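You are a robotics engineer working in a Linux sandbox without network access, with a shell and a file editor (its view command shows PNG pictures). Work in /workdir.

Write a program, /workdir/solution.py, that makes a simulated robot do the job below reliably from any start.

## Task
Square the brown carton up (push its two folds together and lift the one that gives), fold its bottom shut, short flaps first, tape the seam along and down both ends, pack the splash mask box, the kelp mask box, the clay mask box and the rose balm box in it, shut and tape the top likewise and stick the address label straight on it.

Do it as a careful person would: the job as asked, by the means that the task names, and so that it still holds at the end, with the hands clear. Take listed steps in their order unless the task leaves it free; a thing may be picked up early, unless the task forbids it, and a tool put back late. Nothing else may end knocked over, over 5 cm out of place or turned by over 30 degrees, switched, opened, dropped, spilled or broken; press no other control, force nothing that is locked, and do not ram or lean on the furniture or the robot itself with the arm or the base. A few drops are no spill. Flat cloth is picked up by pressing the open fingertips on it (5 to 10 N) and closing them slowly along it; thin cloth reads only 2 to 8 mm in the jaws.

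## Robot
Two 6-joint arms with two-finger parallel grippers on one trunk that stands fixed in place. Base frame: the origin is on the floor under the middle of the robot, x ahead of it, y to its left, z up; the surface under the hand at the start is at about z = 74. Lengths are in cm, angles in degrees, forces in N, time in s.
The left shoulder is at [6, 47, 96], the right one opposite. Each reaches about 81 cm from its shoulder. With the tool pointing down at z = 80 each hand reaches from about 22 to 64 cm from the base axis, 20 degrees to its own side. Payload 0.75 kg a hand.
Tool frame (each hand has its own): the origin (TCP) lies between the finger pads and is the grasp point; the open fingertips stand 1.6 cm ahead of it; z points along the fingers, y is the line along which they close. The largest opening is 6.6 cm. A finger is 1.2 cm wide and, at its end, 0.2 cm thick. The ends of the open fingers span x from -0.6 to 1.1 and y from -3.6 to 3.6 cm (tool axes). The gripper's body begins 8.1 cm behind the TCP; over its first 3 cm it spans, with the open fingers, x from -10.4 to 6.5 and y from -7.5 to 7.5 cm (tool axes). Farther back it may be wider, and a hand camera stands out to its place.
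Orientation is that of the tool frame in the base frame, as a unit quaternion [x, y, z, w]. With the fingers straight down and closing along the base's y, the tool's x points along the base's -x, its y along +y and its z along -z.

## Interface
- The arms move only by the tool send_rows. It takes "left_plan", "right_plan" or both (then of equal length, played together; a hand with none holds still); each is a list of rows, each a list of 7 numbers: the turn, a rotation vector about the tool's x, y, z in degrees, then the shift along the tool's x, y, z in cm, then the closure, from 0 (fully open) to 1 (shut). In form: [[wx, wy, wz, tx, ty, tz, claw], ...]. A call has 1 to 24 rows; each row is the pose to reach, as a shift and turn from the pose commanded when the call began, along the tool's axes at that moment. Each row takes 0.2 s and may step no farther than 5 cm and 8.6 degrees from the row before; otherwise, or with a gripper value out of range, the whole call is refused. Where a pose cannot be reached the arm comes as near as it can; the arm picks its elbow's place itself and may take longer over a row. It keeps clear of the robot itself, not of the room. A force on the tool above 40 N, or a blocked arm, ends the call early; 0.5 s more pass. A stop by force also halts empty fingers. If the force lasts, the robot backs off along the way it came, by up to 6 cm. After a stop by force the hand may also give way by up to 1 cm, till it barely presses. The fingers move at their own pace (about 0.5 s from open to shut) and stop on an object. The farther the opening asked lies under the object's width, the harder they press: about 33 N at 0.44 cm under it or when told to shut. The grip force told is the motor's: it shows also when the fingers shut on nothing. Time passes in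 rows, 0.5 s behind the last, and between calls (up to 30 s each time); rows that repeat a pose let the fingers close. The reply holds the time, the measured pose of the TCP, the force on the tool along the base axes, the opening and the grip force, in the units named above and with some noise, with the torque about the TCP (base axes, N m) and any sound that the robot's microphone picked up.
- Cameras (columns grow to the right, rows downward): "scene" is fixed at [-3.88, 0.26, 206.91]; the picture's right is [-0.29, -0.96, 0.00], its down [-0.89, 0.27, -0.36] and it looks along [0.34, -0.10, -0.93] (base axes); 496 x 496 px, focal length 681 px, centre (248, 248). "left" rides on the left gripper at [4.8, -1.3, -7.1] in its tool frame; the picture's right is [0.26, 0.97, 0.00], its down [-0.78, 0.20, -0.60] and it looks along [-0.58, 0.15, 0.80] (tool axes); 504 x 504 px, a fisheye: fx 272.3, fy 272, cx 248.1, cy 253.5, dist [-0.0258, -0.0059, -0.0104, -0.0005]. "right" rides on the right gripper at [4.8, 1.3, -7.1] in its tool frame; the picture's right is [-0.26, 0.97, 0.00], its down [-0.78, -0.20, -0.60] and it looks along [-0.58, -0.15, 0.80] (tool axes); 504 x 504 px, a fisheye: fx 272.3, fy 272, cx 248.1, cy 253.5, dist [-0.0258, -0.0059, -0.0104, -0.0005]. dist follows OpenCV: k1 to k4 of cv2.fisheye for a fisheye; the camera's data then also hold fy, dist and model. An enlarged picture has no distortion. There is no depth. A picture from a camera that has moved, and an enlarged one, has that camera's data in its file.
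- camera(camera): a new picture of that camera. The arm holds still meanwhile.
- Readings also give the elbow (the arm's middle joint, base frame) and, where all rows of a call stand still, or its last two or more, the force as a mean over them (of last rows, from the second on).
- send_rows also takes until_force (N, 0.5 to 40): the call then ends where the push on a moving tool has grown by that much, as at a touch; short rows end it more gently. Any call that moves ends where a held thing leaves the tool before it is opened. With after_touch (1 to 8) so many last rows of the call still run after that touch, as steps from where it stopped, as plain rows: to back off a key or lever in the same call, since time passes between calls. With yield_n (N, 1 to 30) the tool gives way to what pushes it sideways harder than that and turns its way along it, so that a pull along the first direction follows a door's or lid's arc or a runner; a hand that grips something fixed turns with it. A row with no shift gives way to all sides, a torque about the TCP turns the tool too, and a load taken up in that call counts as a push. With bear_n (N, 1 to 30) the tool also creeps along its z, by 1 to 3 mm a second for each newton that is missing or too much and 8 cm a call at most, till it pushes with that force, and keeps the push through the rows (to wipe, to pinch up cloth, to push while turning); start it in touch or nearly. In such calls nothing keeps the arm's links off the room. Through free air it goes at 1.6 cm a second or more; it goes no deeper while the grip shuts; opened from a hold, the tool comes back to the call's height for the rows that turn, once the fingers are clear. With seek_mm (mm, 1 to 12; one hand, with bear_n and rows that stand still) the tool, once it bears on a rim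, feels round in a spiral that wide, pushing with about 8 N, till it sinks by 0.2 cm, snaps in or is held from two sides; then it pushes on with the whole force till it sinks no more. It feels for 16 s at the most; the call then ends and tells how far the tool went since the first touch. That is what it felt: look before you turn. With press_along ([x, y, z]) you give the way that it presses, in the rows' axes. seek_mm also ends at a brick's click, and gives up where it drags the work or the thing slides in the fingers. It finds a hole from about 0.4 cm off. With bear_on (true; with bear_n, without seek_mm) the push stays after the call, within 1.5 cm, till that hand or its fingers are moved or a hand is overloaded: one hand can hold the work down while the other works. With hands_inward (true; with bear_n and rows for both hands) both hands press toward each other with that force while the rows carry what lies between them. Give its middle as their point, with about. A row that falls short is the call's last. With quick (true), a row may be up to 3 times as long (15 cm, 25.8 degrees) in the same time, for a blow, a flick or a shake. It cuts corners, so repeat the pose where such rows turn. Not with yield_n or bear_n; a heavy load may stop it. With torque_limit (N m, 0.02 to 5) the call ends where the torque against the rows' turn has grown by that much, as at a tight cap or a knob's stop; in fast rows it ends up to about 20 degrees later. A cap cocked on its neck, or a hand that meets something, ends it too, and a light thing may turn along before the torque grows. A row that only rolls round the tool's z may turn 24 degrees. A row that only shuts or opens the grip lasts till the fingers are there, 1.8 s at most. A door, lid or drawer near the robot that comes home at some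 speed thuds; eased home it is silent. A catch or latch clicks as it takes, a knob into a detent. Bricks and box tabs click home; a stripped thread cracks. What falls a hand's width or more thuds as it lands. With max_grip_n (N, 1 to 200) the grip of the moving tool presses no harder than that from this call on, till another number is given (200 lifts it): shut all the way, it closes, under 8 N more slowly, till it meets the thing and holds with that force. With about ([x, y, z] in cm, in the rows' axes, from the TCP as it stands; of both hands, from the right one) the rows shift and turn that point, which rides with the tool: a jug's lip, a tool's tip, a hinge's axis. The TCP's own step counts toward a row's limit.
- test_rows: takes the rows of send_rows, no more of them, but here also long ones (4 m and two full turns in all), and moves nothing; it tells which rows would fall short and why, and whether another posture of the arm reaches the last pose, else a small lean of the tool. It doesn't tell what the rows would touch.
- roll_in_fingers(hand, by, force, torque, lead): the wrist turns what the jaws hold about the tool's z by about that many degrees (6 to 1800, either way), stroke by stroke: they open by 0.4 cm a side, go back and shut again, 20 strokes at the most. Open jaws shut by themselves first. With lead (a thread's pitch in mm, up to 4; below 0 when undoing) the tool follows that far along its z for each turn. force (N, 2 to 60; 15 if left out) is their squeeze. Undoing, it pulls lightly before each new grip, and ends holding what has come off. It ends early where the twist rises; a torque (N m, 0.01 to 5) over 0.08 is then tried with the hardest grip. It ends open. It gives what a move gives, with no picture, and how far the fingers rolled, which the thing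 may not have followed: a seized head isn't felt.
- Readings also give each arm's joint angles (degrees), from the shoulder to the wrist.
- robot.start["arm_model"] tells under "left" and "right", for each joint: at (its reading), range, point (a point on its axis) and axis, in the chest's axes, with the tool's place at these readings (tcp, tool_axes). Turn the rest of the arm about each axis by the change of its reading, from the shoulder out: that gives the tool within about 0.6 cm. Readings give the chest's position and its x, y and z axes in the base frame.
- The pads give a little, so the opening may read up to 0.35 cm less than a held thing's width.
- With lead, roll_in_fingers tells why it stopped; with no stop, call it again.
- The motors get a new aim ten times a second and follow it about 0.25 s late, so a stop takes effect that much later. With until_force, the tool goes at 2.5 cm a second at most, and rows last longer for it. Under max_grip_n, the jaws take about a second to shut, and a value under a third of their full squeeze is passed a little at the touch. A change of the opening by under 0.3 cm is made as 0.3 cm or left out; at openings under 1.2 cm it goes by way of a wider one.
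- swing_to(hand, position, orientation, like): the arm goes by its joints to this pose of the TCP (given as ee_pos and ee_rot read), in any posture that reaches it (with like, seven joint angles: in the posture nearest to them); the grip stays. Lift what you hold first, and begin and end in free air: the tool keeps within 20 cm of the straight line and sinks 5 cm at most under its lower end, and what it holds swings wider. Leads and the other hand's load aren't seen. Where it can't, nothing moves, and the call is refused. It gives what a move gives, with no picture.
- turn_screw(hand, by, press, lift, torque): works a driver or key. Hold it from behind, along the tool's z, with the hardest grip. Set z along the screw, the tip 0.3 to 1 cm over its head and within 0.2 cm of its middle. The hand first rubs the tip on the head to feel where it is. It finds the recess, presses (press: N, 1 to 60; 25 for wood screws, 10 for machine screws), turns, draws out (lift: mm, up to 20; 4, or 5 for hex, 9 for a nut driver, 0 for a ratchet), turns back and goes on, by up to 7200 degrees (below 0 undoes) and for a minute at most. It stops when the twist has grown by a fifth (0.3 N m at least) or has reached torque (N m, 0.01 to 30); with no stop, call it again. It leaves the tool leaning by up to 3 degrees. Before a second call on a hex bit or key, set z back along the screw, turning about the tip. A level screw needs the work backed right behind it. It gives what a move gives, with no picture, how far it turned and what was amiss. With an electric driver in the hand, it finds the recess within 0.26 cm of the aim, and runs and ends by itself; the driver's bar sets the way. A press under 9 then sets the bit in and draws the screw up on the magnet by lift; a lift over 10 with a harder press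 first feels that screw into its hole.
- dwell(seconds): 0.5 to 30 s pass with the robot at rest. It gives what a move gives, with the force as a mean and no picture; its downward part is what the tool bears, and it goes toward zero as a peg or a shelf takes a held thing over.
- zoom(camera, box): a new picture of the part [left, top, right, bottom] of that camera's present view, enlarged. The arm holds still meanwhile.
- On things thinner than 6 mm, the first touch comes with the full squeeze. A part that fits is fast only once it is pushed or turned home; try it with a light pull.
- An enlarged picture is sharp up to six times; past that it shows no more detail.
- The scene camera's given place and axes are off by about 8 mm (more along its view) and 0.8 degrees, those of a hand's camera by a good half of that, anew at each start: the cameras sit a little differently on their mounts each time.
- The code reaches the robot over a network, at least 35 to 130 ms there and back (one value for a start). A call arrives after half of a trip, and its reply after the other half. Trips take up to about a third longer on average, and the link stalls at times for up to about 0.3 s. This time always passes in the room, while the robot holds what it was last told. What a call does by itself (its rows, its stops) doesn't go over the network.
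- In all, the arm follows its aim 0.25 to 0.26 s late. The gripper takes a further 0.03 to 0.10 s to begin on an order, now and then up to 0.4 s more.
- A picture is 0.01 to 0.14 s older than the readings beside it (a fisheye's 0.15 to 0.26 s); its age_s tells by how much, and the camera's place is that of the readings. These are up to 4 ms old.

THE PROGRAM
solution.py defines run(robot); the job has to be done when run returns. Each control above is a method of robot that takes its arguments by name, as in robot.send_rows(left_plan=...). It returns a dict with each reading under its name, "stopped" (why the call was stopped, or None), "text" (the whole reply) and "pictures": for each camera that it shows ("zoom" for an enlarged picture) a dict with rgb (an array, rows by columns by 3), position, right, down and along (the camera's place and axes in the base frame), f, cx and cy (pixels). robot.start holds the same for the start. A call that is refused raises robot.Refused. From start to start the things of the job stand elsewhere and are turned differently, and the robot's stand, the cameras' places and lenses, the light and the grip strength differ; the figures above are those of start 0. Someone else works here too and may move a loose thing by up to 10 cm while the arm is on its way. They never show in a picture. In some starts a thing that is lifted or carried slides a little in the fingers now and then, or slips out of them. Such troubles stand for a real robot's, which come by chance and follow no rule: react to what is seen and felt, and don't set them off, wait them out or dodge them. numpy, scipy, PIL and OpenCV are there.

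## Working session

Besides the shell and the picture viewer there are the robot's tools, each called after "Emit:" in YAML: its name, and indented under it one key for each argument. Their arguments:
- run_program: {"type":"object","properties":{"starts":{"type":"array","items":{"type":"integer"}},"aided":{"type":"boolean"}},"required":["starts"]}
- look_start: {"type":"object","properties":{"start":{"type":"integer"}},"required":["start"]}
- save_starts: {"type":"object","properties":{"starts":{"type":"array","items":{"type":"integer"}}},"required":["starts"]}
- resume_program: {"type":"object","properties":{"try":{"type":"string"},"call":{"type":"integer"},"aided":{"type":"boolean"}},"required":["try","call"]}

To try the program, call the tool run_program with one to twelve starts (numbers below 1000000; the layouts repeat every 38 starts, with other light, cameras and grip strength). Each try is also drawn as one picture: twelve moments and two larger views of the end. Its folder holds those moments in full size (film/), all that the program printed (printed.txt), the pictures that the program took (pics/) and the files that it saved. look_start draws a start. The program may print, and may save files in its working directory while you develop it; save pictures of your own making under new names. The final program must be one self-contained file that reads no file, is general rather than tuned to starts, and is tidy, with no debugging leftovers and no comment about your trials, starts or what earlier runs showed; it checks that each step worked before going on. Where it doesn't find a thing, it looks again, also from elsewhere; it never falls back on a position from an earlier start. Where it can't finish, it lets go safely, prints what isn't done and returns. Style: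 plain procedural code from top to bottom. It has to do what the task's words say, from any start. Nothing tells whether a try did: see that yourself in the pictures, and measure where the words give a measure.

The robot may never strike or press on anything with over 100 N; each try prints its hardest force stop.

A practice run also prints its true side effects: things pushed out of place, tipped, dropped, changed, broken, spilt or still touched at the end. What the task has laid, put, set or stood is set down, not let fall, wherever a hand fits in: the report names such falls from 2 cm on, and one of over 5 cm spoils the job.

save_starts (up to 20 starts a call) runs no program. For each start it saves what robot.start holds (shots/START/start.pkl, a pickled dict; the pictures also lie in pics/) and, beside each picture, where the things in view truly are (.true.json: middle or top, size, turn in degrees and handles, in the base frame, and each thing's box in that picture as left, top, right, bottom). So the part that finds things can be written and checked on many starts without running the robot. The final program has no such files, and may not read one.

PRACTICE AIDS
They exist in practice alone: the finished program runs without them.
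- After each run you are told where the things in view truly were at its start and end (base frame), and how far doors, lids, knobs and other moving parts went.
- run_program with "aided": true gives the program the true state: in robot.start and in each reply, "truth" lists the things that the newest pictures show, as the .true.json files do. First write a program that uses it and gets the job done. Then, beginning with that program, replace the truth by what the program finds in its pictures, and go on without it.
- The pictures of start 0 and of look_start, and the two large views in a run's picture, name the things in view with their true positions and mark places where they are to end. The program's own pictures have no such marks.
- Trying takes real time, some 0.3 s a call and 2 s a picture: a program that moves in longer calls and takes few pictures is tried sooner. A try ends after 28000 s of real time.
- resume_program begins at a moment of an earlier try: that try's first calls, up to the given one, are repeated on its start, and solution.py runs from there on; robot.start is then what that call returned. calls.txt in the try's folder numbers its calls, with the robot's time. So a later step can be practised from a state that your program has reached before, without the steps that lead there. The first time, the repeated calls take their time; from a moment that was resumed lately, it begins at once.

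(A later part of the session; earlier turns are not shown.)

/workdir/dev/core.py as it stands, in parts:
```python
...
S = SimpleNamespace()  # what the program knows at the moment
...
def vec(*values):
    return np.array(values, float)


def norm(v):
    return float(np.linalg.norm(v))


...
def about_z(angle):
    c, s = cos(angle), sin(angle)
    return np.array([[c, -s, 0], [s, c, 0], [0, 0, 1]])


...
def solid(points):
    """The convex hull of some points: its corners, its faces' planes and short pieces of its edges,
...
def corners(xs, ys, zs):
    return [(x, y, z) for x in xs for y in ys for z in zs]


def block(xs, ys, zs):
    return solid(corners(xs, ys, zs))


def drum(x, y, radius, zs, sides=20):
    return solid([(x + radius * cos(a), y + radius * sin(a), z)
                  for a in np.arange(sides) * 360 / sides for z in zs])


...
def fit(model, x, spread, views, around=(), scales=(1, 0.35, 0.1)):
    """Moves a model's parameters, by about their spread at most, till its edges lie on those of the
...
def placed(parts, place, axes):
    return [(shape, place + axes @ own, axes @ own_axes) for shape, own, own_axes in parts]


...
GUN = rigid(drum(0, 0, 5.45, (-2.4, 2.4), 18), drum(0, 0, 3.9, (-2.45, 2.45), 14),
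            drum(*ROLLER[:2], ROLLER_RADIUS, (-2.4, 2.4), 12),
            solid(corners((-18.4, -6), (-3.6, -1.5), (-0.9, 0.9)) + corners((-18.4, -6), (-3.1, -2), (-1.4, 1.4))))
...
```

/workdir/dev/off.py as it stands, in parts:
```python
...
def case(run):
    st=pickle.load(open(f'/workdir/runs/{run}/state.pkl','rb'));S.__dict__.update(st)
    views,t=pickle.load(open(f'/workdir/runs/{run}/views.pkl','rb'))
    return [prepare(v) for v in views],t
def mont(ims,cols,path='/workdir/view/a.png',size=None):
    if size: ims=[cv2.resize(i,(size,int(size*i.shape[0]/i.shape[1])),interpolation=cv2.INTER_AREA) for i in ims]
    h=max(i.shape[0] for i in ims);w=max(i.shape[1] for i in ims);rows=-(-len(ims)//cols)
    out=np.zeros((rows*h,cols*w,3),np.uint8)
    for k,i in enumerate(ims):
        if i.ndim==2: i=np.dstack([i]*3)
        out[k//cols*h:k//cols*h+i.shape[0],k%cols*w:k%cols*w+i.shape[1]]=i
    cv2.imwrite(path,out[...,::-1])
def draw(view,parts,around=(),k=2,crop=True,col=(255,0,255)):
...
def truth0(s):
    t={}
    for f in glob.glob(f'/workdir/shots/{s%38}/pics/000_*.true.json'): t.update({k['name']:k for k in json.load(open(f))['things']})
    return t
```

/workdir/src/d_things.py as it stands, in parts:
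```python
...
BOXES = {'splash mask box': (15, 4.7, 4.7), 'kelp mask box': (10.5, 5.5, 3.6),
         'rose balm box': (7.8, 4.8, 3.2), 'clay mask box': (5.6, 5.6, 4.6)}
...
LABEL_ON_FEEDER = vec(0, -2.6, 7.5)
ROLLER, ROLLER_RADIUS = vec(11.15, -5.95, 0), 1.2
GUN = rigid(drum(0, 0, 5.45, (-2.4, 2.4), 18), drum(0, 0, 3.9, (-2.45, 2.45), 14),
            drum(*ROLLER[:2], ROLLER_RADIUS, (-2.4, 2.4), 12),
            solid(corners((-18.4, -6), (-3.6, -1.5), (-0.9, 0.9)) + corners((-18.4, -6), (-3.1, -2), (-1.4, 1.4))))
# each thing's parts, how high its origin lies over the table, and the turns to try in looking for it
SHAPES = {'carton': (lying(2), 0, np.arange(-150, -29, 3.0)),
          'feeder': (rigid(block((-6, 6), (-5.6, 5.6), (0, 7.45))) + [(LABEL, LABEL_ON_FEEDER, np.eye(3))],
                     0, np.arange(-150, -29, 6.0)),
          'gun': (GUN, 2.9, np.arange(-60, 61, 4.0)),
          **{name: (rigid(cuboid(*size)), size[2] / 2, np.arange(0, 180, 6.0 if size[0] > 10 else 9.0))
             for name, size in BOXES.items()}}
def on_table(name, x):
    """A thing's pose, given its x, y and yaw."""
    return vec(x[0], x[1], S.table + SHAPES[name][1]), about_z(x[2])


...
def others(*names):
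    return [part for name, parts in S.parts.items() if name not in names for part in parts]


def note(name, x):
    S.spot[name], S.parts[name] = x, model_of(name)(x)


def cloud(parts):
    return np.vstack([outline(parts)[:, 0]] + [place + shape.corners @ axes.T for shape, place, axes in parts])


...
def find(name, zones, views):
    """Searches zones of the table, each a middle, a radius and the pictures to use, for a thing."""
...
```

Emit:
run_program:
  starts: [24,48,41,72]
  aided: true

```text
start 24: the program ran to its end; ended at 168 s after 109 calls; force stops 0; side effects: none; picture: runs/070_start24/film.png
truly, at the start (base frame, cm): brown carton middle [46.2, -3.3, 74.2], turned -90.0 degrees; splash mask box middle [47.6, 17.2, 76.3], turned 78.0 degrees; brown carton inside top [41.2, -3.3, 81.8], turned -90.0 degrees; kelp mask box middle [65.0, 14.0, 75.8], turned 129.0 degrees; clay mask box middle [46.6, 33.3, 76.3], turned -170.0 degrees; rose balm box middle [32.3, 23.3, 75.6], turned 86.0 degrees; address label middle [57.7, 27.8, 81.5], turned -90.0 degrees; brown carton front bottom flap middle [36.8, -3.3, 74.2], turned to 0.0 degrees (shut 90.0, open 0.0); brown carton back bottom flap middle [36.8, -18.2, 75.1], turned to 0.0 degrees (shut 90.0, open 0.0); brown carton left bottom flap middle [37.2, 0.3, 74.8], turned to 0.0 degrees (shut 90.0, open 0.0); brown carton back wall middle [46.2, -18.2, 75.1], turned to 178.0 degrees (shut 90.0, open 0.0); brown carton left wall middle [46.2, 0.3, 74.8], turned to 2.0 degrees (shut 90.0, open 0.0); label feeder middle [60.3, 27.7, 77.7], turned -90.0 degrees; small pink bowl middle [38.2, 51.7, 75.8], turned -90.0 degrees; brown carton front top flap middle [55.6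, -3.3, 74.2], turned to 0.0 degrees (shut 90.0, open 0.0); brown carton left top flap middle [55.2, 0.3, 74.8], turned to 0.0 degrees (shut 90.0, open 0.0)
truly, at the end (base frame, cm): brown carton middle [46.2, -3.3, 74.2], turned -90.0 degrees; splash mask box middle [47.6, 17.2, 76.3], turned 78.0 degrees; brown carton inside top [41.2, -3.3, 81.8], turned -90.0 degrees; kelp mask box middle [65.0, 14.0, 75.8], turned 129.0 degrees; clay mask box middle [46.6, 33.3, 76.3], turned -170.0 degrees; rose balm box middle [32.3, 23.3, 75.6], turned 86.0 degrees; address label middle [57.7, 27.8, 81.5], turned -90.0 degrees; kelp oil vial middle [34.7, 59.2, 76.8], turned -90.0 degrees; pink massage stone middle [48.2, 56.8, 78.5], turned -90.0 degrees; small pink bowl middle [38.2, 51.7, 75.8], turned -90.0 degrees; white clay brush middle [54.5, 56.7, 81.0], turned -90.0 degrees; jade face roller middle [60.1, 56.8, 80.8], turned -90.0 degrees; red tape gun middle [49.5, -44.5, 76.9], turned 10.0 degrees; drying stand middle [53.7, 56.7, 75.5], turned -90.0 degrees; bamboo tray middle [47.7, 75.2, 75.5], turned -90.0 degrees
truly, parts that move: brown carton front bottom flap turns from 90 (shut) to 0 (open) degrees: 0 at the start, 0 to 0 on the way, 0 at the end; brown carton back bottom flap turns from 90 (shut) to 0 (open) degrees: 0 at the start, 0 to 0 on the way, 0 at the end; brown carton left bottom flap turns from 90 (shut) to 0 (open) degrees: 0 at the start, 0 to 0 on the way, 0 at the end; brown carton back wall turns from 90 (shut) to 0 (open) degrees: 178 at the start, 178 to 178 on the way, 178 at the end; brown carton left wall turns from 90 (shut) to 0 (open) degrees: 2 at the start, 2 to 2 on the way, 2 at the end; brown carton front top flap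 turns from 90 (shut) to 0 (open) degrees: 0 at the start, 0 to 0 on the way, 0 at the end; brown carton left top flap turns from 90 (shut) to 0 (open) degrees: 0 at the start, 0 to 0 on the way, 0 at the end; brown carton back top flap turns from 90 (shut) to 0 (open) degrees: 0 at the start, 0 to 0 on the way, 0 at the end
[-26.12 -34.81 133.4   34.13  34.48 117.26] 31.2921831615996
[  8.83 -14.38 120.76 146.15 -37.99   7.66] 25.632562320601522
[ 10.19 -17.31 159.54  21.82 -24.88 150.53] 44.03779285298451
[ 30.59  13.02 112.44 128.78 -51.75  40.45] 22.13407819586154
[-22.96   9.19 117.93  53.51  45.78 114.  ] 24.42384494335994
[  3.96  10.4  103.11  -1.83  47.47 170.56] 18.457614910212172
[ 42.33  18.08 133.8   88.55 -56.06  84.24] 31.477964516364153
[-33.58  14.49 140.76 102.05  52.48  62.22] 34.75521466589022
SAVED state 168.4

start 48: the program ran to its end; ended at 165 s after 109 calls; force stops 0; side effects: none; picture: runs/070_start48/film.png
truly, at the start (base frame, cm): brown carton middle [51.9, -24.6, 74.2], turned -72.0 degrees; splash mask box middle [40.2, -7.2, 76.3], turned 6.0 degrees; brown carton inside top [47.2, -26.1, 81.8], turned -72.0 degrees; kelp mask box middle [60.5, -3.5, 75.8], turned -63.0 degrees; clay mask box middle [45.7, 3.0, 76.3], turned 173.0 degrees; rose balm box middle [43.7, 11.9, 75.6], turned -98.0 degrees; address label middle [56.0, 11.1, 81.5], turned -80.0 degrees; brown carton back bottom flap middle [47.6, -41.7, 75.1], turned to 0.0 degrees (shut 90.0, open 0.0); brown carton back wall middle [56.5, -38.8, 75.1], turned to 178.0 degrees (shut 90.0, open 0.0); brown carton front bottom flap middle [43.0, -27.5, 74.2], turned to 0.0 degrees (shut 90.0, open 0.0); brown carton left bottom flap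 middle [42.3, -24.0, 74.8], turned to 0.0 degrees (shut 90.0, open 0.0); brown carton left wall middle [50.8, -21.2, 74.8], turned to 2.0 degrees (shut 90.0, open 0.0); brown carton back top flap middle [65.5, -35.9, 75.1], turned to 0.0 degrees (shut 90.0, open 0.0); brown carton front top flap middle [60.8, -21.6, 74.2], turned to 0.0 degrees (shut 90.0, open 0.0); brown carton left top flap middle [59.4, -18.4, 74.8], turned to 0.0 degrees (shut 90.0, open 0.0); label feeder middle [58.6, 11.5, 77.7], turned -80.0 degrees
truly, at the end (base frame, cm): brown carton middle [51.9, -24.6, 74.2], turned -72.0 degrees; splash mask box middle [40.2, -7.2, 76.3], turned 6.0 degrees; brown carton inside top [47.2, -26.1, 81.8], turned -72.0 degrees; kelp mask box middle [60.5, -3.5, 75.8], turned -63.0 degrees; clay mask box middle [45.7, 3.0, 76.3], turned 173.0 degrees; rose balm box middle [43.7, 11.9, 75.6], turned -98.0 degrees; address label middle [56.0, 11.1, 81.5], turned -80.0 degrees; kelp oil vial middle [34.7, 39.2, 76.8], turned -90.0 degrees; bamboo tray middle [47.7, 55.2, 75.5], turned -90.0 degrees; brown carton back bottom flap middle [47.6, -41.7, 75.1], turned to 0.0 degrees (shut 90.0, open 0.0); pink massage stone middle [48.2, 36.8, 78.5], turned -90.0 degrees; white clay brush middle [54.5, 36.7, 81.0], turned -90.0 degrees; small pink bowl middle [38.2, 31.7, 75.8], turned -90.0 degrees; jade face roller middle [60.1, 36.8, 80.8], turned -90.0 degrees; red tape gun middle [59.2, -64.5, 76.9], turned 13.0 degrees; drying stand middle [53.7, 36.7, 75.5], turned -90.0 degrees
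truly, parts that move: brown carton back bottom flap turns from 90 (shut) to 0 (open) degrees: 0 at the start, 0 to 0 on the way, 0 at the end; brown carton back wall turns from 90 (shut) to 0 (open) degrees: 178 at the start, 178 to 178 on the way, 178 at the end; brown carton front bottom flap turns from 90 (shut) to 0 (open) degrees: 0 at the start, 0 to 0 on the way, 0 at the end; brown carton left bottom flap turns from 90 (shut) to 0 (open) degrees: 0 at the start, 0 to 0 on the way, 0 at the end; brown carton left wall turns from 90 (shut) to 0 (open) degrees: 2 at the start, 2 to 2 on the way, 2 at the end; brown carton back top flap turns from 90 (shut) to 0 (open) degrees: 0 at the start, 0 to 0 on the way, 0 at the end; brown carton front top flap turns from 90 (shut) to 0 (open) degrees: 0 at the start, 0 to 0 on the way, 0 at the end; brown carton left top flap turns from 90 (shut) to 0 (open) degrees: 0 at the start, 0 to 0 on the way, 0 at the end
[-26.12 -34.81 133.4   34.13  34.48 117.26] 31.2921831615996
[  8.83 -14.38 120.76 146.15 -37.99   7.66] 25.632562320601522
[-34.35   8.88 128.36 112.83  32.47  30.97] 28.988651976397133
[ -1.72  21.65  98.79 134.65 -34.25   8.67] 16.84560770345562
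[-38.36  43.54  60.13  41.91  71.87 123.06] 5.43534212774486
[-19.47  36.33  61.68   6.9   64.07 144.07] 5.779857257381948
[ -0.89  21.3  127.19  45.31 -35.37  91.68] 28.462802146451807
[-46.95  39.8   89.31  74.22  61.84  92.88] 13.531839555220252
SAVED state 164.6

start 41: the program ran to its end; ended at 165 s after 109 calls; force stops 0; side effects: none; picture: runs/070_start41/film.png
truly, at the start (base frame, cm): brown carton middle [41.1, -11.6, 74.2], turned -101.0 degrees; splash mask box middle [33.8, 8.7, 76.3], turned 11.0 degrees; brown carton inside top [36.3, -10.7, 81.8], turned -101.0 degrees; kelp mask box middle [62.7, 6.4, 75.8], turned 107.0 degrees; clay mask box middle [34.8, 29.1, 76.3], turned -79.0 degrees; rose balm box middle [32.0, 18.6, 75.6], turned 73.0 degrees; address label middle [48.6, 27.0, 81.5], turned -90.0 degrees; brown carton front bottom flap middle [31.9, -9.8, 74.2], turned to 0.0 degrees (shut 90.0, open 0.0); brown carton left bottom flap middle [33.0, -6.4, 74.8], turned to 0.0 degrees (shut 90.0, open 0.0); brown carton back bottom flap middle [29.1, -24.5, 75.1], turned to 0.0 degrees (shut 90.0, open 0.0); brown carton left wall middle [41.8, -8.2, 74.8], turned to 2.0 degrees (shut 90.0, open 0.0); brown carton back wall middle [38.3, -26.3, 75.1], turned to 178.0 degrees (shut 90.0, open 0.0); brown carton left top flap middle [50.6, -9.9, 74.8], turned to 0.0 degrees (shut 90.0, open 0.0); brown carton front top flap middle [50.3, -13.4, 74.2], turned to 0.0 degrees (shut 90.0, open 0.0); brown carton back top flap middle [47.5, -28.1, 75.1], turned to 0.0 degrees (shut 90.0, open 0.0); label feeder middle [51.2, 27.0, 77.7], turned -90.0 degrees
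truly, at the end (base frame, cm): brown carton middle [41.1, -11.6, 74.2], turned -101.0 degrees; splash mask box middle [33.8, 8.7, 76.3], turned 11.0 degrees; brown carton inside top [36.3, -10.7, 81.8], turned -101.0 degrees; kelp mask box middle [62.7, 6.4, 75.8], turned 107.0 degrees; clay mask box middle [34.8, 29.1, 76.3], turned -79.0 degrees; rose balm box middle [32.0, 18.6, 75.6], turned 73.0 degrees; address label middle [48.6, 27.0, 81.5], turned -90.0 degrees; white clay brush middle [49.5, 51.7, 81.0], turned -90.0 degrees; pink massage stone middle [43.2, 51.8, 78.5], turned -90.0 degrees; kelp oil vial middle [29.7, 54.2, 76.8], turned -90.0 degrees; small pink bowl middle [33.2, 46.7, 75.8], turned -90.0 degrees; jade face roller middle [55.1, 51.8, 80.8], turned -90.0 degrees; red tape gun middle [45.9, -52.9, 76.9], turned 8.0 degrees; drying stand middle [48.7, 51.7, 75.5], turned -90.0 degrees; bamboo tray middle [42.7, 70.2, 75.5], turned -90.0 degrees; brown carton right wall middle [37.6, -29.8, 74.4], turned to 2.0 degrees (shut 90.0, open 0.0)
truly, parts that move: brown carton front bottom flap turns from 90 (shut) to 0 (open) degrees: 0 at the start, 0 to 0 on the way, 0 at the end; brown carton left bottom flap turns from 90 (shut) to 0 (open) degrees: 0 at the start, 0 to 0 on the way, 0 at the end; brown carton back bottom flap turns from 90 (shut) to 0 (open) degrees: 0 at the start, 0 to 0 on the way, 0 at the end; brown carton left wall turns from 90 (shut) to 0 (open) degrees: 2 at the start, 2 to 2 on the way, 2 at the end; brown carton back wall turns from 90 (shut) to 0 (open) degrees: 178 at the start, 178 to 178 on the way, 178 at the end; brown carton left top flap turns from 90 (shut) to 0 (open) degrees: 0 at the start, 0 to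 0 on the way, 0 at the end; brown carton front top flap turns from 90 (shut) to 0 (open) degrees: 0 at the start, 0 to 0 on the way, 0 at the end; brown carton back top flap turns from 90 (shut) to 0 (open) degrees: 0 at the start, 0 to 0 on the way, 0 at the end
[-26.12 -34.81 133.4   34.13  34.48 117.26] 31.2921831615996
[  8.83 -14.38 120.76 146.15 -37.99   7.66] 25.632562320601522
[-18.56 -26.63 166.06 139.12  25.2   14.53] 47.376305068206804
[ 24.3    2.75 127.02 124.51 -45.18  41.1 ] 28.388059991447527
[-35.5    8.4  119.07  51.31  53.48 105.67] 24.90572234674024
[ -5.98   3.54 112.38   2.68  45.13 158.03] 22.11047836782054
[ 37.37  10.85 148.82  78.53 -54.91  93.91] 38.66897723051318
[-49.77  15.65 138.37  86.25  59.29  64.29] 33.617726322541344
SAVED state 165.1

start 72: the program ran to its end; ended at 159 s after 109 calls; force stops 0; side effects: none; picture: runs/070_start72/film.png
truly, at the start (base frame, cm): splash mask box middle [34.9, -2.0, 76.3], turned 11.0 degrees; brown carton inside top [43.2, -20.0, 81.8], turned -107.0 degrees; kelp mask box middle [50.4, -0.1, 75.8], turned 28.0 degrees; clay mask box middle [36.8, 9.8, 76.3], turned 12.0 degrees; rose balm box middle [37.1, 19.0, 75.6], turned -151.0 degrees; address label middle [50.9, 15.3, 81.5], turned -93.0 degrees; brown carton back wall middle [43.5, -35.7, 75.1], turned to 178.0 degrees (shut 90.0, open 0.0); brown carton back bottom flap middle [34.5, -33.0, 75.1], turned to 0.0 degrees (shut 90.0, open 0.0); brown carton back top flap middle [52.5, -38.5, 75.1], turned to 0.0 degrees (shut 90.0, open 0.0); brown carton left wall middle [49.0, -18.1, 74.8], turned to 2.0 degrees (shut 90.0, open 0.0); brown carton front bottom flap middle [39.0, -18.7, 74.2], turned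 to 0.0 degrees (shut 90.0, open 0.0); brown carton front top flap middle [56.9, -24.2, 74.2], turned to 0.0 degrees (shut 90.0, open 0.0); brown carton left bottom flap middle [40.4, -15.4, 74.8], turned to 0.0 degrees (shut 90.0, open 0.0); brown carton left top flap middle [57.6, -20.7, 74.8], turned to 0.0 degrees (shut 90.0, open 0.0); label feeder middle [53.5, 15.1, 77.7], turned -93.0 degrees; red tape gun middle [49.7, -62.0, 76.9], turned 19.0 degrees
truly, at the end (base frame, cm): brown carton middle [47.9, -21.4, 74.2], turned -107.0 degrees; splash mask box middle [34.9, -2.0, 76.3], turned 11.0 degrees; brown carton inside top [43.2, -20.0, 81.8], turned -107.0 degrees; kelp mask box middle [50.4, -0.1, 75.8], turned 28.0 degrees; clay mask box middle [36.8, 9.8, 76.3], turned 12.0 degrees; rose balm box middle [37.1, 19.0, 75.6], turned -151.0 degrees; address label middle [50.9, 15.3, 81.5], turned -93.0 degrees; kelp oil vial middle [29.7, 44.2, 76.8], turned -90.0 degrees; white clay brush middle [49.5, 41.7, 81.0], turned -90.0 degrees; pink massage stone middle [43.2, 41.8, 78.5], turned -90.0 degrees; bamboo tray middle [42.7, 60.2, 75.5], turned -90.0 degrees; red tape gun middle [49.7, -62.0, 76.9], turned 19.0 degrees; jade face roller middle [55.1, 41.8, 80.8], turned -90.0 degrees; small pink bowl middle [33.2, 36.7, 75.8], turned -90.0 degrees; brown carton right wall middle [42.5, -39.1, 74.4], turned to 2.0 degrees (shut 90.0, open 0.0); brown carton right bottom flap middle [33.9, -36.4, 74.4], turned to -0.0 degrees (shut 90.0, open 0.0)
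truly, parts that move: brown carton back wall turns from 90 (shut) to 0 (open) degrees: 178 at the start, 178 to 178 on the way, 178 at the end; brown carton back bottom flap turns from 90 (shut) to 0 (open) degrees: 0 at the start, 0 to 0 on the way, 0 at the end; brown carton back top flap turns from 90 (shut) to 0 (open) degrees: 0 at the start, 0 to 0 on the way, 0 at the end; brown carton left wall turns from 90 (shut) to 0 (open) degrees: 2 at the start, 2 to 2 on the way, 2 at the end; brown carton front bottom flap turns from 90 (shut) to 0 (open) degrees: 0 at the start, 0 to 0 on the way, 0 at the end; brown carton front top flap turns from 90 (shut) to 0 (open) degrees: 0 at the start, 0 to 0 on the way, 0 at the end; brown carton left bottom flap turns from 90 (shut) to 0 (open) degrees: 0 at the start, 0 to 0 on the way, 0 at the end; brown carton left top flap turns from 90 (shut) to 0 (open) degrees: 0 at the start, 0 to 0 on the way, 0 at the end
[-26.12 -34.81 133.4   34.13  34.48 117.26] 31.2921831615996
[  8.83 -14.38 120.76 146.15 -37.99   7.66] 25.632562320601522
[-43.02  -4.71 146.86 109.71  39.48  26.66] 37.70819976156821
[  2.13   6.75 121.58 124.28 -31.67  23.6 ] 25.98984324558098
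[-43.34  26.27  90.92  45.17  65.27 109.42] 14.07062905154178
[-20.56  16.86  93.67   8.33  51.8  140.88] 15.015370429254922
[  5.05  11.62 147.21  44.2  -44.58 100.07] 37.878151974789674
[-54.65  29.16 110.85  74.89  64.24  79.47] 21.490991712972004
SAVED state 159.2
```

```bash
cd /workdir && sed -i "s/^RUNS=.*/RUNS=['068_start%d'%s for s in (9,12,17,19,36,20,29,24)];R70=['070_start%d'%s for s in (24,48,41,72)]/; s/S.__dict__.update(st)/S.__dict__.update(st);S.table=TABLE;S.parts={};S.spot={}/" dev/off.py && cat > /tmp/t6.py <<'E'
exec(open('dev/off.py').read())
def scaled(s,k):
    k=vec(*k);P=s.pieces.copy();P[:,:2]*=k;pl=s.planes.copy();pl[:,3]*=np.linalg.norm(pl[:,:3]*k,axis=1)
    return SimpleNamespace(corners=s.corners*k,planes=pl,pieces=P)
D3=drum(0,0,1.2,(-2.4,2.4),12)
H=solid(corners((-6.2,6.2),(-1.1,1.1),(-.9,.9))+corners((-6.2,6.2),(-.6,.6),(-1.4,1.4)))
def gun(x):
    p=vec(x[0],x[1],76.9+x[3]);M=about_z(x[2]);ha,hb,hz,hl,hw,hh,qa,qb,qr=x[4:]
    return placed(GUN[:2],p,M)+[(scaled(H,(hl/6.2,hw/1.1,hh/1.4)),p+M@vec(ha,hb,hz),M),(scaled(D3,(qr/1.2,qr/1.2,1)),p+M@vec(qa,qb,0),M)]
ims=[]
print('x y yaw z | ha hb hz hl hw hh qa qb qr')
for run in R70:
    v,t=case(run);T=t['red tape gun'];w=v[29:]+v[28:29]
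    c=vec(*T['centre'])+about_z(T['yaw'])@vec(3,.85,0)
    x=vec(*c[:2],T['yaw'],0,-12.2,-2.55,0,6.2,1.1,1.4,11.15,-5.95,1.2)
    x,s=fit(gun,x,[.8,.8,2,.3]+[1e-3]*9,w)
    x,s=fit(gun,x,[.1,.1,1.5,.1,.3,.3,.2,.2,.1,.1,.3,.3,.1],w,scales=(1,1,.3))
    print(x[:4]-vec(*c[:2],T['yaw'],0),x[4:],round(s,2))
    if run==R70[0]: ims+=[draw(b,gun(x),k=4) for b in w[2:8]]
mont(ims,3,size=560)
E
python3 /tmp/t6.py
```

```text
x y yaw z | ha hb hz hl hw hh qa qb qr
[ 0.06 -0.01 -0.42 -0.21] [-12.27  -2.69  -0.07   6.36   1.11   1.74  10.94  -5.86   1.28] 0.67
[ 0.52 -0.13 -0.97 -0.14] [-12.41  -2.75  -0.02   6.42   1.11   1.75  11.09  -5.8    1.28] 0.73
[ 0.08  0.04 -0.08  0.3 ] [-12.31  -2.68  -0.11   6.25   1.09   1.78  10.99  -5.98   1.15] 0.68
[ 0.92  0.25 -0.22  0.1 ] [-12.34  -2.66  -0.04   6.33   1.12   1.74  11.    -5.87   1.29] 0.7
```

View /workdir/view/a.png

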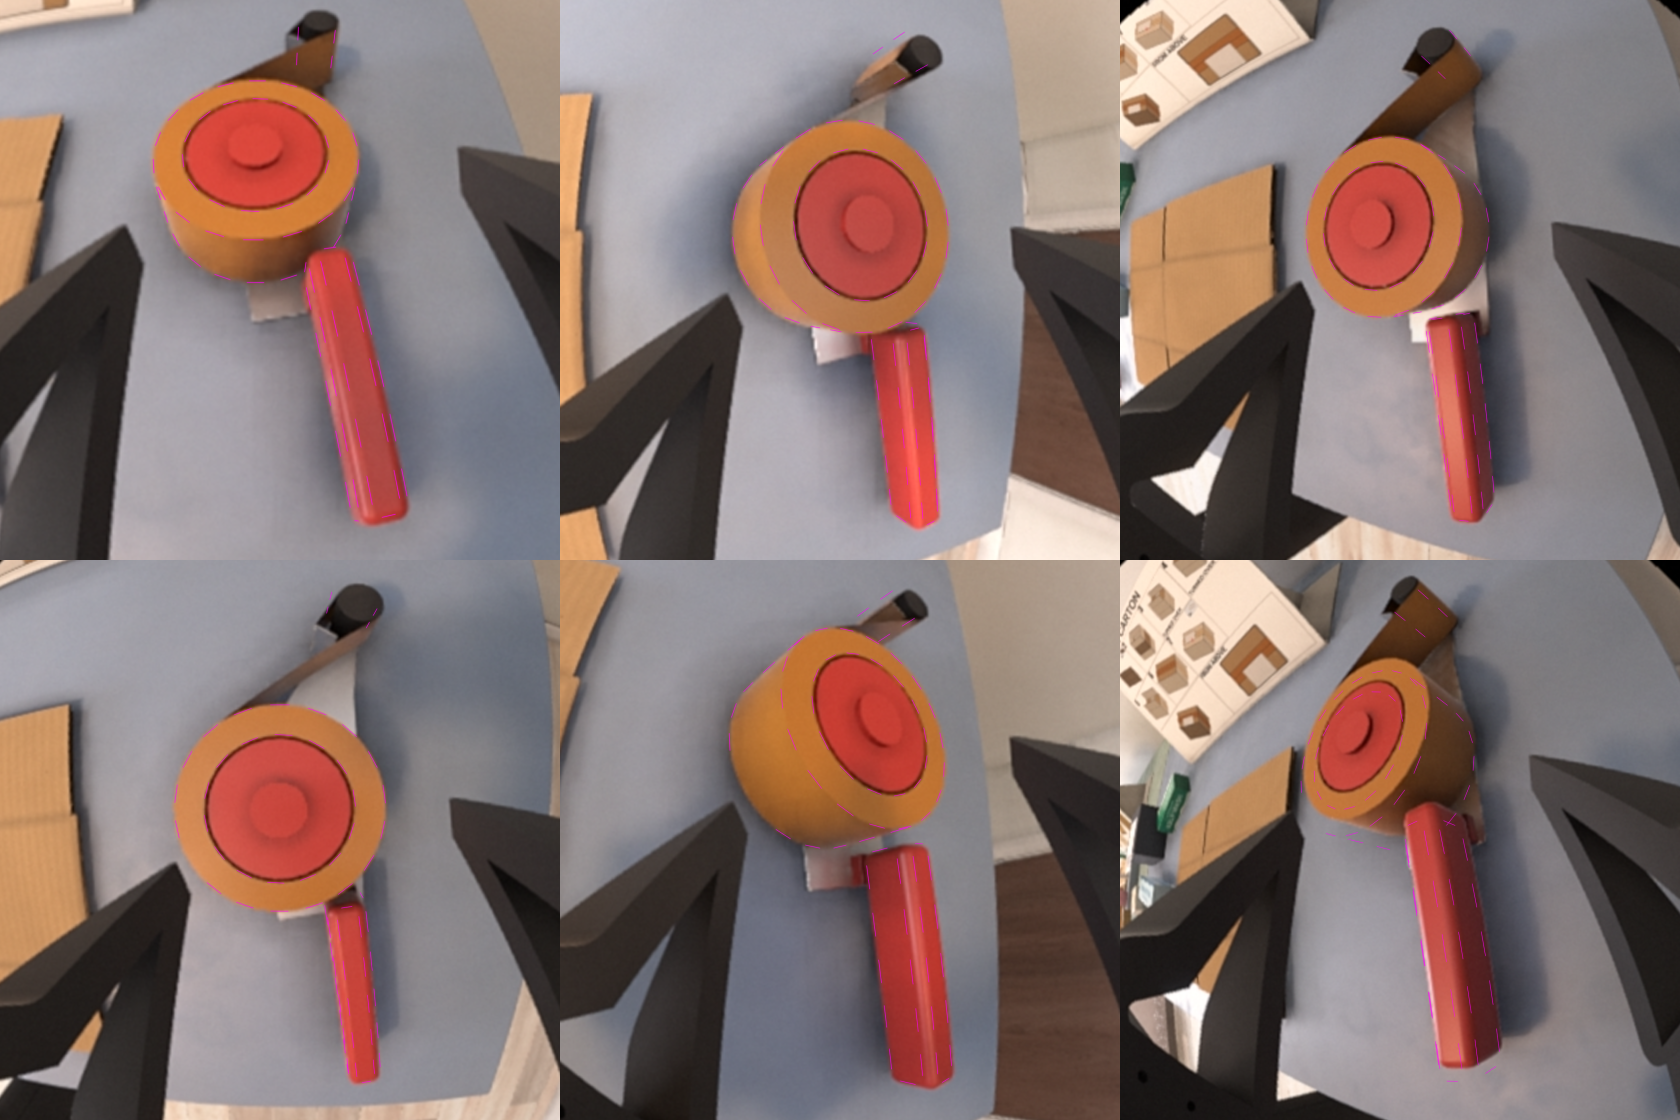

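```bash
cd /workdir && python3 - <<'E'
s=open('src/d_things.py').read()
s=s.replace("vec(11.15, -5.95, 0), 1.2","vec(11.0, -5.87, 0), 1.25")
s=s.replace("solid(corners((-18.4, -6), (-3.6, -1.5), (-0.9, 0.9)) + corners((-18.4, -6), (-3.1, -2), (-1.4, 1.4))))","solid(corners((-18.65, -6), (-3.8, -1.6), (-1.2, 1.2)) + corners((-18.65, -6), (-3.3, -2.1), (-1.75, 1.75))))")
open('src/d_things.py','w').write(s)
E
cat > /tmp/t7.py <<'E'
exec(open('dev/off.py').read())
N={'carton':'brown carton','feeder':'label feeder','gun':'red tape gun',**{n:n for n in BOXES}}
EDGE=block((0,60),(-65,10),(-1e-2,0))
ims=[]
for run in R70:
    v,t=case(run);t={**truth0(int(run[9:])),**t};tiles=v[26:29];views=v[26:31]+v[2:26:2]
    zones=[(vec(48,y,74),24,[w]) for y,w in zip((20,-20,-58),tiles)]
    for n in N:
        t0=time.time()
        z=[(vec(50,-58,74),22,v[28:31])] if n=='gun' else [(vec(45,-18,74),24,tiles)] if n=='carton' else zones[:2]
        x,s=find(n,z,views);note(n,x);T=t.get(N[n])
        m=lambda y:placed(SHAPES[n][0],on_table(n,y)[0]+y[3]*Z,about_z(y[2]));y,s2=fit(m,[*x,0],(.1,.1,.5,.3),v)
        print(run[9:],n[:6],x,T and (x-vec(*T['centre'][:2],T['yaw'])),'%.2f z%.2f %.1fs'%(s,y[3],time.time()-t0))
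    m=lambda x:[(EDGE,vec(x[0],0,S.table),about_z(x[1]))]
    r=sorted([fit(m,(x,0),(.6,1),v,others(),(1,.2)) for x in np.arange(16,40,1.5)],key=lambda r:-r[1]);print([(x.round(1).tolist(),round(s,2)) for x,s in r[:5]])
    im=np.full((400,560,3),255,np.uint8);px=lambda p:(int(240-p[1]*3),int(370-p[0]*3.5))
    for p in S.landmarks: cv2.circle(im,px(p),1,(255,0,0) if 75<p[2]<115 else (0,160,0) if 73<p[2]<=75 else (150,150,150),-1)
    for p in cloud(others()): cv2.circle(im,px(p),0,(0,0,255),-1)
    ims.append(im)
mont(ims,2)
E
python3 /tmp/t7.py
```

```text
24 carton [ 45.97  -3.49 -90.54] [-0.23 -0.19 -0.54] 0.52 z-0.22 9.0s
24 feeder [ 60.21  27.33 -88.69] [-0.09 -0.37  1.31] 0.49 z-0.41 3.3s
24 gun [ 51.43 -42.97   9.28] [ 2.83  1.43 -0.72] 0.66 z-0.21 5.4s
24 splash [47.51 16.99 77.84] [-0.09 -0.21 -0.16] 0.57 z-0.31 2.8s
24 kelp m [ 64.88  13.64 128.01] [-0.12 -0.36 -0.99] 0.62 z-0.35 2.4s
24 rose b [32.29 23.19 85.96] [-0.01 -0.11 -0.04] 0.62 z-0.23 1.8s
24 clay m [46.68 32.56  7.52] [  0.08  -0.74 177.52] 0.57 z-0.37 1.7s
[([27.0, -0.3], 0.29), ([27.0, -0.3], 0.29), ([27.0, -0.2], 0.28), ([27.1, -0.4], 0.27), ([32.7, -0.0], 0.22)]
48 carton [ 52.19 -24.96 -72.43] [ 0.29 -0.36 -0.43] 0.54 z-0.33 8.1s
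48 feeder [ 59.    11.14 -79.75] [ 0.4  -0.36  0.25] 0.54 z-0.29 2.9s
48 gun [ 62.42 -63.09  12.09] [ 3.22  1.41 -0.91] 0.62 z-0.16 5.3s
48 splash [40.56 -7.44  5.87] [ 0.36 -0.24 -0.13] 0.60 z-0.27 2.7s
48 kelp m [ 60.85  -3.87 116.77] [  0.35  -0.37 179.77] 0.64 z-0.35 2.5s
48 rose b [44.25 11.65 81.7 ] [  0.55  -0.25 179.7 ] 0.66 z-0.22 1.7s
48 clay m [ 46.11   2.75 173.06] [ 0.41 -0.25  0.06] 0.64 z-0.21 1.7s
[([16.4, -2.6], 0.33), ([16.3, -2.2], 0.31), ([27.7, -0.5], 0.27), ([27.7, -0.5], 0.27), ([27.7, -0.5], 0.27)]
41 carton [  40.83  -11.8  -101.12] [-0.27 -0.2  -0.12] 0.56 z0.19 7.3s
41 feeder [ 50.9   26.98 -89.91] [-0.3  -0.02  0.09] 0.62 z0.15 2.8s
41 gun [ 47.61 -49.69   4.35] [ 3.11  1.01 -0.65] 0.62 z0.24 5.5s
41 splash [33.36  8.7  11.2 ] [-0.44 -0.    0.2 ] 0.70 z0.05 2.7s
41 kelp m [ 62.42   6.34 106.82] [-0.28 -0.06 -0.18] 0.62 z0.24 2.5s
41 rose b [31.52 18.46 72.81] [-0.48 -0.14 -0.19] 0.66 z0.02 1.7s
41 clay m [34.43 29.02 10.76] [-0.37 -0.08 89.76] 0.70 z0.04 1.8s
[([21.9, -0.1], 0.27), ([21.9, -0.1], 0.27), ([21.9, -0.1], 0.27), ([15.1, -2.5], 0.17), ([18.7, -2.7], 0.15)]
72 carton [  48.47  -21.69 -107.29] [ 0.57 -0.29 -0.29] 0.56 z-0.03 7.1s
72 feeder [ 54.08  15.02 -92.88] [ 0.58 -0.08  0.12] 0.60 z-0.18 2.7s
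72 gun [ 53.22 -60.06  18.26] [ 3.52  1.94 -0.74] 0.61 z0.07 5.1s
72 splash [35.45 -2.11 10.62] [ 0.55 -0.11 -0.38] 0.67 z-0.17 3.0s
72 kelp m [50.93 -0.26 27.85] [ 0.53 -0.16 -0.15] 0.69 z-0.18 2.6s
72 rose b [37.64 18.86 29.11] [  0.54  -0.14 180.11] 0.64 z-0.15 1.8s
72 clay m [ 37.32   9.66 102.4 ] [ 0.52 -0.14 90.4 ] 0.66 z-0.13 1.8s
[([22.8, -0.3], 0.22), ([22.8, -0.3], 0.22), ([22.8, -0.3], 0.22), ([34.7, 0.9], 0.17), ([34.6, 1.2], 0.17)]
```

View /workdir/view/a.png

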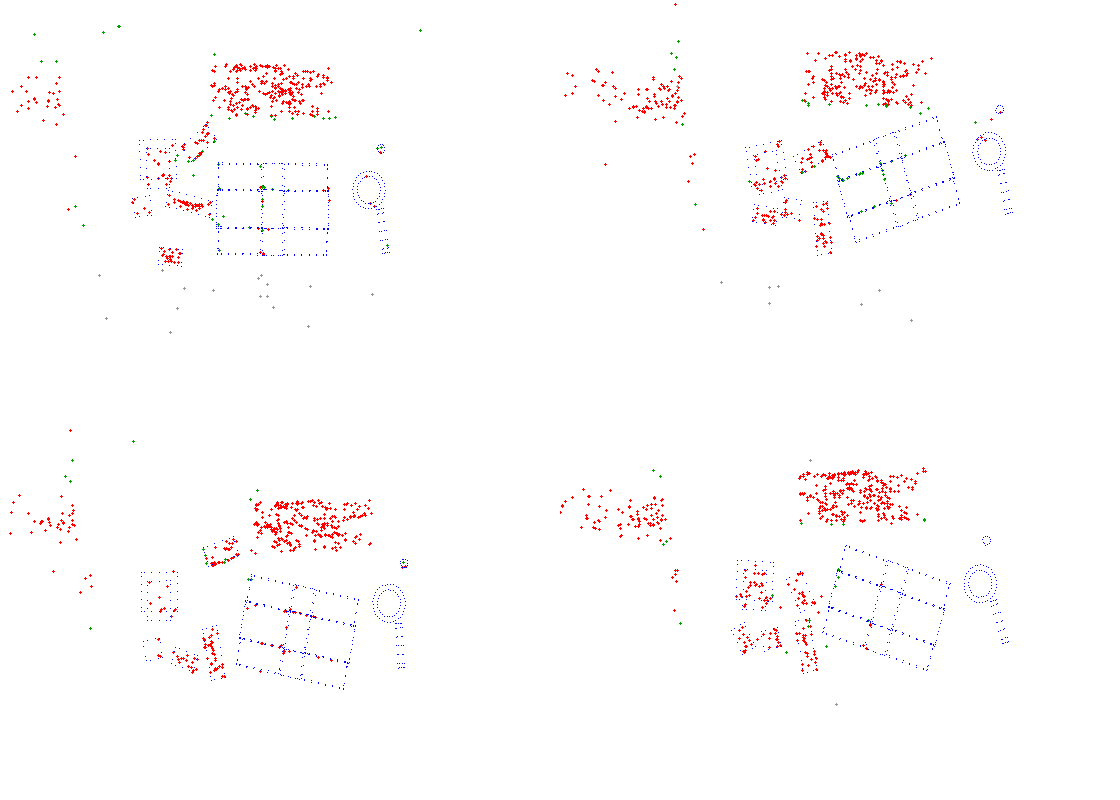

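```bash
cd /workdir && for r in 036 037; do echo "== $r"; sed -n '/^def run/,$p' runs/${r}_start*/solution.py; cut -c1-150 runs/${r}_start*/printed.txt | tail -32; done; sed -n '/^def touch/,/^def test/p' dev/lib.py; sed -n '/^def cframe/,/^def bear/p' dev/lib.py
```

```text
== 036
def run(robot):
    load(robot,'/workdir/runs/035_start24/state.pkl')
    L,TL=g.des['left'];R,TR=g.des['right']
    arc=lambda a:V(0,14.9*(1-np.cos(np.radians(a))),14.9*np.sin(np.radians(a)))
    R0=R-arc(58)+V(0,.2,.3)
    tip=L+TL@V(-.6,0,1.6)
    T2=rot(X,-24)@TL;print(T2[:,2])
    L2=tip-T2@V(-.6,0,1.6)+V(0,0,.45)
    both([(L2,T2)],[(R,None)],turn=4);status('left');tell()
    def go(a0,a1,d,f,fl):
        A=np.linspace(a0,a1,int(abs(a1-a0)/3)+2)[1:]
        both([(None,None)]*len(A),[(R0+arc(a),None) for a in A],step=1,hold=1,push={'left':-fl*Y,'right':f*unit(d)});status('right',a1);tell()
    go(60,75,V(0,1,-.6),5,4);go(75,86,V(0,1,-1),5,3);pic('left')
    save('s86')
    send({'left':route('left',[(L2+V(0,3,1),None),(L2+V(0,8,14),None)])},push={'left':0*Y})
    tell('left away')
    go(86,92,V(0,.4,-1),4,0)
    go(92,75,V(0,.4,-1),0,0);go(75,60,V(0,.4,-1),0,0)
    take(robot.dwell(seconds=5));tell('after 5')
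    go(60,80,V(0,.4,-1),0,0)
    go(80,100,V(0,.4,-1),4,0);go(100,115,V(0,.2,-1),4,0)
    go(115,95,V(0,.4,-1),0,0);go(95,75,V(0,.4,-1),0,0)
    take(robot.dwell(seconds=5));tell('after 5');save()
[-0.   -0.72 -0.69]
 t74.1 l p[46.78  8.58 76.32] e[ 0.01 -0.36  0.25] r[-0.4 -0.   0.2] F[1.2 4.3 0.5] w0.0 g23.2 q[  30.   48.   88.   71.   41. -115.] 
 74.1 C[46.0,-3.9,74.4]y-91.0t1 bbf=0.0 btf=0.0 bw=117.6 ftf=-0.0 lbf=0.0 ltf=0.0 lw=62.4 rbf=-0.0 rtf=-0.0 rw=62.4
75 t76.5 r p[ 44.87 -18.7   90.3 ] e[-0.06  0.38  0.18] r[-0.1 -0.2  0.5] F[-1.3 -4.2  4.2] w0.0 g21.3 q[ 27.  22.  95.  28.  55. -79.] 
 76.5 C[45.6,-3.9,74.5]y-93.0t2 bbf=0.0 btf=0.0 bw=99.8 ftf=-0.0 lbf=0.0 ltf=0.0 lw=80.2 rbf=-0.0 rtf=-0.0 rw=80.2
86 t78.2 r p[ 44.91 -15.92  90.7 ] e[-0.02  0.34  0.11] r[-0.2 -0.2  0.2] F[-1.8 -2.9  3.3] w0.0 g22.0 q[ 30.  24.  91.  27.  55. -74.] 
 78.2 C[45.6,-4.0,74.5]y-93.0t2 bbf=0.0 btf=0.0 bw=89.1 ftf=-0.0 lbf=0.0 ltf=0.0 lw=90.9 rbf=-0.0 rtf=-0.0 rw=90.9
SAVED s86 78.2
left away 80.3 C[45.5,-3.9,74.2]y-93.0t0 bbf=0.0 btf=0.0 bw=90.8 lbf=0.0 ltf=0.0 lw=89.2 rbf=-0.0 rtf=-0.0 rw=89.2
92 t81.9 r p[ 44.99 -14.58  90.71] e[0.06 0.12 0.09] r[-0.6  0.1 -0.1] F[-1.7 -2.5  7.1] w0.0 g22.0 q[ 32.  25.  88.  26.  56. -71.] 
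 81.9 C[45.5,-3.9,74.2]y-93.0t0 bbf=0.0 btf=0.0 bw=85.9 lbf=0.0 ltf=0.0 lw=94.1 rbf=-0.0 rtf=-0.0 rw=94.1
75 t84.0 r p[ 45.03 -19.19  90.  ] e[ 0.1  -0.11 -0.12] r[-0.5 -0.1 -0.1] F[ 2.3  1.4 -1.5] w0.0 g21.4 q[ 26.  22.  95.  28.  55. -78.] 
 84.0 C[45.8,-1.7,74.2]y-92.0t0 bbf=0.0 btf=0.0 bw=139.2 lbf=0.0 ltf=0.0 lw=40.8 rbf=-0.0 rtf=-0.0 rw=40.8
60 t86.2 r p[ 44.99 -22.78  88.54] e[ 0.06 -0.11 -0.09] r[-0.3  0.  -0.1] F[2.4 1.4 0. ] w0.0 g21.7 q[ 22.  21. 100.  30.  53. -85.] 
 86.2 C[45.8,-1.7,74.2]y-92.0t0 bbf=0.0 btf=0.0 bw=139.2 lbf=0.0 ltf=0.0 lw=40.8 rbf=-0.0 rtf=-0.0 rw=40.8
after 5 92.0 C[45.8,-1.7,74.2]y-92.0t0 bbf=0.0 btf=0.0 bw=139.2 lbf=0.0 ltf=0.0 lw=40.8 rbf=-0.0 rtf=-0.0 rw=40.8
80 t94.3 r p[ 45.02 -17.87  90.2 ] e[ 0.09 -0.06 -0.2 ] r[-0.8 -0.3  0.1] F[-1.5 -1.1 -0.1] w0.0 g21.5 q[ 28.  23.  93.  27.  55. -76.] 
 94.3 C[45.8,-1.7,74.2]y-92.0t0 bbf=0.0 btf=0.0 bw=139.2 lbf=0.0 ltf=0.0 lw=40.8 rbf=-0.0 rtf=-0.0 rw=40.8
100 t96.7 r p[ 44.72 -12.57  89.72] e[-0.21  0.06 -0.68] r[-1.3  0.4  0.5] F[-2.7 -2.6 -0.4] w0.0 g21.8 q[ 34.  28.  86.  25.  56. -69.] 
 96.7 C[45.8,-1.7,74.2]y-92.0t0 bbf=0.0 btf=0.0 bw=139.2 lbf=0.0 ltf=0.0 lw=40.8 rbf=-0.0 rtf=-0.0 rw=40.8
115 t98.9 r p[44.89 -9.03 88.35] e[-0.04 -0.11 -0.88] r[-1.6  0.3  0.4] F[-1.8 -2.5 -0.2] w0.0 g21.6 q[ 37.  33.  79.  24.  55. -65.] 
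 98.9 C[45.8,-1.7,74.2]y-92.0t0 bbf=0.0 btf=0.0 bw=139.2 fbf=0.0 lbf=0.0 lw=40.8 rbf=-0.0 rtf=-0.0 rw=40.8
95 t101.2 r p[ 44.96 -14.19  90.22] e[ 0.03 -0.27 -0.35] r[-1.   0.2 -0. ] F[2.4 2.2 0.7] w0.0 g21.5 q[ 32.  26.  88.  26.  56. -71.] 
 101.2 C[45.8,-1.7,74.2]y-92.0t0 bbf=0.0 btf=0.0 bw=139.2 lbf=0.0 ltf=0.0 lw=40.8 rbf=-0.0 rtf=-0.0 rw=40.8
75 t103.6 r p[ 45.07 -19.24  89.96] e[ 0.14 -0.16 -0.16] r[-0.3 -0.1 -0.3] F[3.2 1.9 0.2] w0.0 g21.7 q[ 26.  22.  95.  28.  54. -79.] 
 103.6 C[45.8,-1.7,74.2]y-92.0t0 bbf=0.0 btf=0.0 bw=139.2 lbf=0.0 ltf=0.0 lw=40.8 rbf=-0.0 rtf=-0.0 rw=40.8
after 5 109.4 C[45.8,-1.7,74.2]y-92.0t0 bbf=0.0 btf=0.0 bw=139.2 lbf=0.0 ltf=0.0 lw=40.8 rbf=-0.0 rtf=-0.0 rw=40.8
SAVED state 109.4
== 037
def run(robot):
    load(robot,'/workdir/runs/036_start24/s86.pkl')
    L,TL=g.des['left'];R,TR=g.des['right']
    arc=lambda a:V(0,14.9*(1-np.cos(np.radians(a))),14.9*np.sin(np.radians(a)))
    R0=R-arc(86)
    def go(a0,a1,d,f):
        A=np.linspace(a0,a1,int(abs(a1-a0)/3)+2)[1:]
        send({'right':[(R0+arc(a),TR) for a in A]},push={'right':f*unit(d)});status('right',a1);tell()
    send({'left':route('left',[(L+V(0,3,1),None),(L+V(0,14,18),None)])},push={'left':0*Y})
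    go(86,100,V(0,.3,-1),5);go(100,115,V(0,.2,-1),4);go(115,132,V(0,0,-1),3);pic('left')
    save('s135')
    go(132,120,V(0,0,-1),3);go(120,105,V(0,0,-1),2);go(105,95,V(0,0,-1),2)
    send({'right':route('right',[(g.des['right'][0]+V(0,0,3),None)],step=.5)},push={'right':0*Y});tell('free')
    take(robot.dwell(seconds=10));tell('after 10');save()
100 t81.9 r p[ 45.03 -12.43  90.5 ] e[0.1 0.2 0.1] r[-0.4 -0.3  0.3] F[-1.3 -1.9  7.7] w0.0 g21.9 q[ 34.  27.  85.  26.  56. -69.] 
 81.9 C[45.5,-3.8,74.2]y-92.0t0 bbf=0.0 btf=0.0 bw=78.4 ftf=0.0 lbf=0.0 ltf=0.0 lw=101.6 rbf=-0.0 rtf=-0.0 rw=101.6
115 t83.9 r p[45.15 -8.72 89.21] e[ 0.22  0.2  -0.02] r[-0.6 -0.7  0.3] F[-1.9 -0.6  4.6] w0.0 g21.3 q[ 37.  32.  79.  24.  55. -65.] 
 83.9 C[45.5,-3.7,74.2]y-92.0t0 bbf=0.0 btf=0.0 bw=62.7 fbf=0.0 ftf=0.0 lbf=0.0 lw=117.3 rbf=-0.0 rtf=-0.0 rw=117.3
132 t85.8 r p[45.28 -5.71 86.14] e[ 0.35 -0.46 -0.66] r[-1.3 -0.3 -0.1] F[-2.4 -2.9  1.7] w0.0 g21.4 q[ 40.  39.  74.  23.  53. -62.] 
 85.8 C[45.5,-3.6,74.2]y-92.0t0 bbf=0.0 btf=0.0 bw=46.2 fbf=0.0 ftf=0.0 lw=133.8 rbf=-0.0 rtf=-0.0 rw=133.8
SAVED s135 85.8
120 t87.7 r p[45.08 -8.25 87.68] e[ 0.15 -0.48 -0.95] r[-1.9  0.4  0.2] F[ 2.3  1.5 -0.7] w0.0 g21.6 q[ 38.  35.  78.  23.  55. -64.] 
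 87.7 C[45.5,-3.5,74.2]y-92.0t0 bbf=0.0 btf=0.0 bw=59.0 fbf=0.0 ftf=0.0 lbf=0.0 lw=121.0 rbf=-0.0 rtf=-0.0 rw=121.0
105 t89.7 r p[ 45.01 -11.82  89.39] e[ 0.08 -0.46 -0.73] r[-1.5  0.7 -0.3] F[ 3.4  2.5 -0.1] w0.0 g21.3 q[ 34.  29.  84.  25.  56. -67.] 
 89.7 C[45.5,-3.2,74.2]y-92.0t0 bbf=0.0 btf=0.0 bw=76.1 fbf=0.0 ftf=0.0 lbf=0.0 lw=103.9 rbf=-0.0 rtf=-0.0 rw=103.9
95 t91.3 r p[ 44.9  -14.29  89.92] e[-0.03 -0.37 -0.65] r[-1.2  0.5 -0. ] F[ 3.1  2.3 -0.6] w0.0 g21.6 q[ 32.  26.  88.  26.  56. -71.] 
 91.3 C[45.5,-3.2,74.2]y-92.0t0 bbf=0.0 btf=0.0 bw=86.1 ftf=0.0 lbf=0.0 ltf=0.0 lw=93.9 rbf=-0.0 rtf=-0.0 rw=93.9
free 93.2 C[45.5,-3.2,74.2]y-92.0t0 bbf=0.0 btf=0.0 bw=103.2 lbf=0.0 ltf=0.0 lw=76.8 rbf=-0.0 rtf=-0.0 rw=76.8
after 10 104.0 C[45.5,-3.2,74.2]y-92.0t0 bbf=0.0 btf=0.0 bw=103.3 lbf=0.0 ltf=0.0 lw=76.7 rbf=-0.0 rtf=-0.0 rw=76.7
SAVED state 104.0
def touch(h,d,f=6,step=.4):
    ok=shift(h,d,step=step,until_force=f);return not ok
def test(h,poses):
def cframe(c,yaw):
    u=azel(yaw,0);v=np.cross(Z,u)
    return lambda a,b,h=0:c+a*u+b*v+h*Z
def bear(h,d,f,path=None,n=4,**kw):
```

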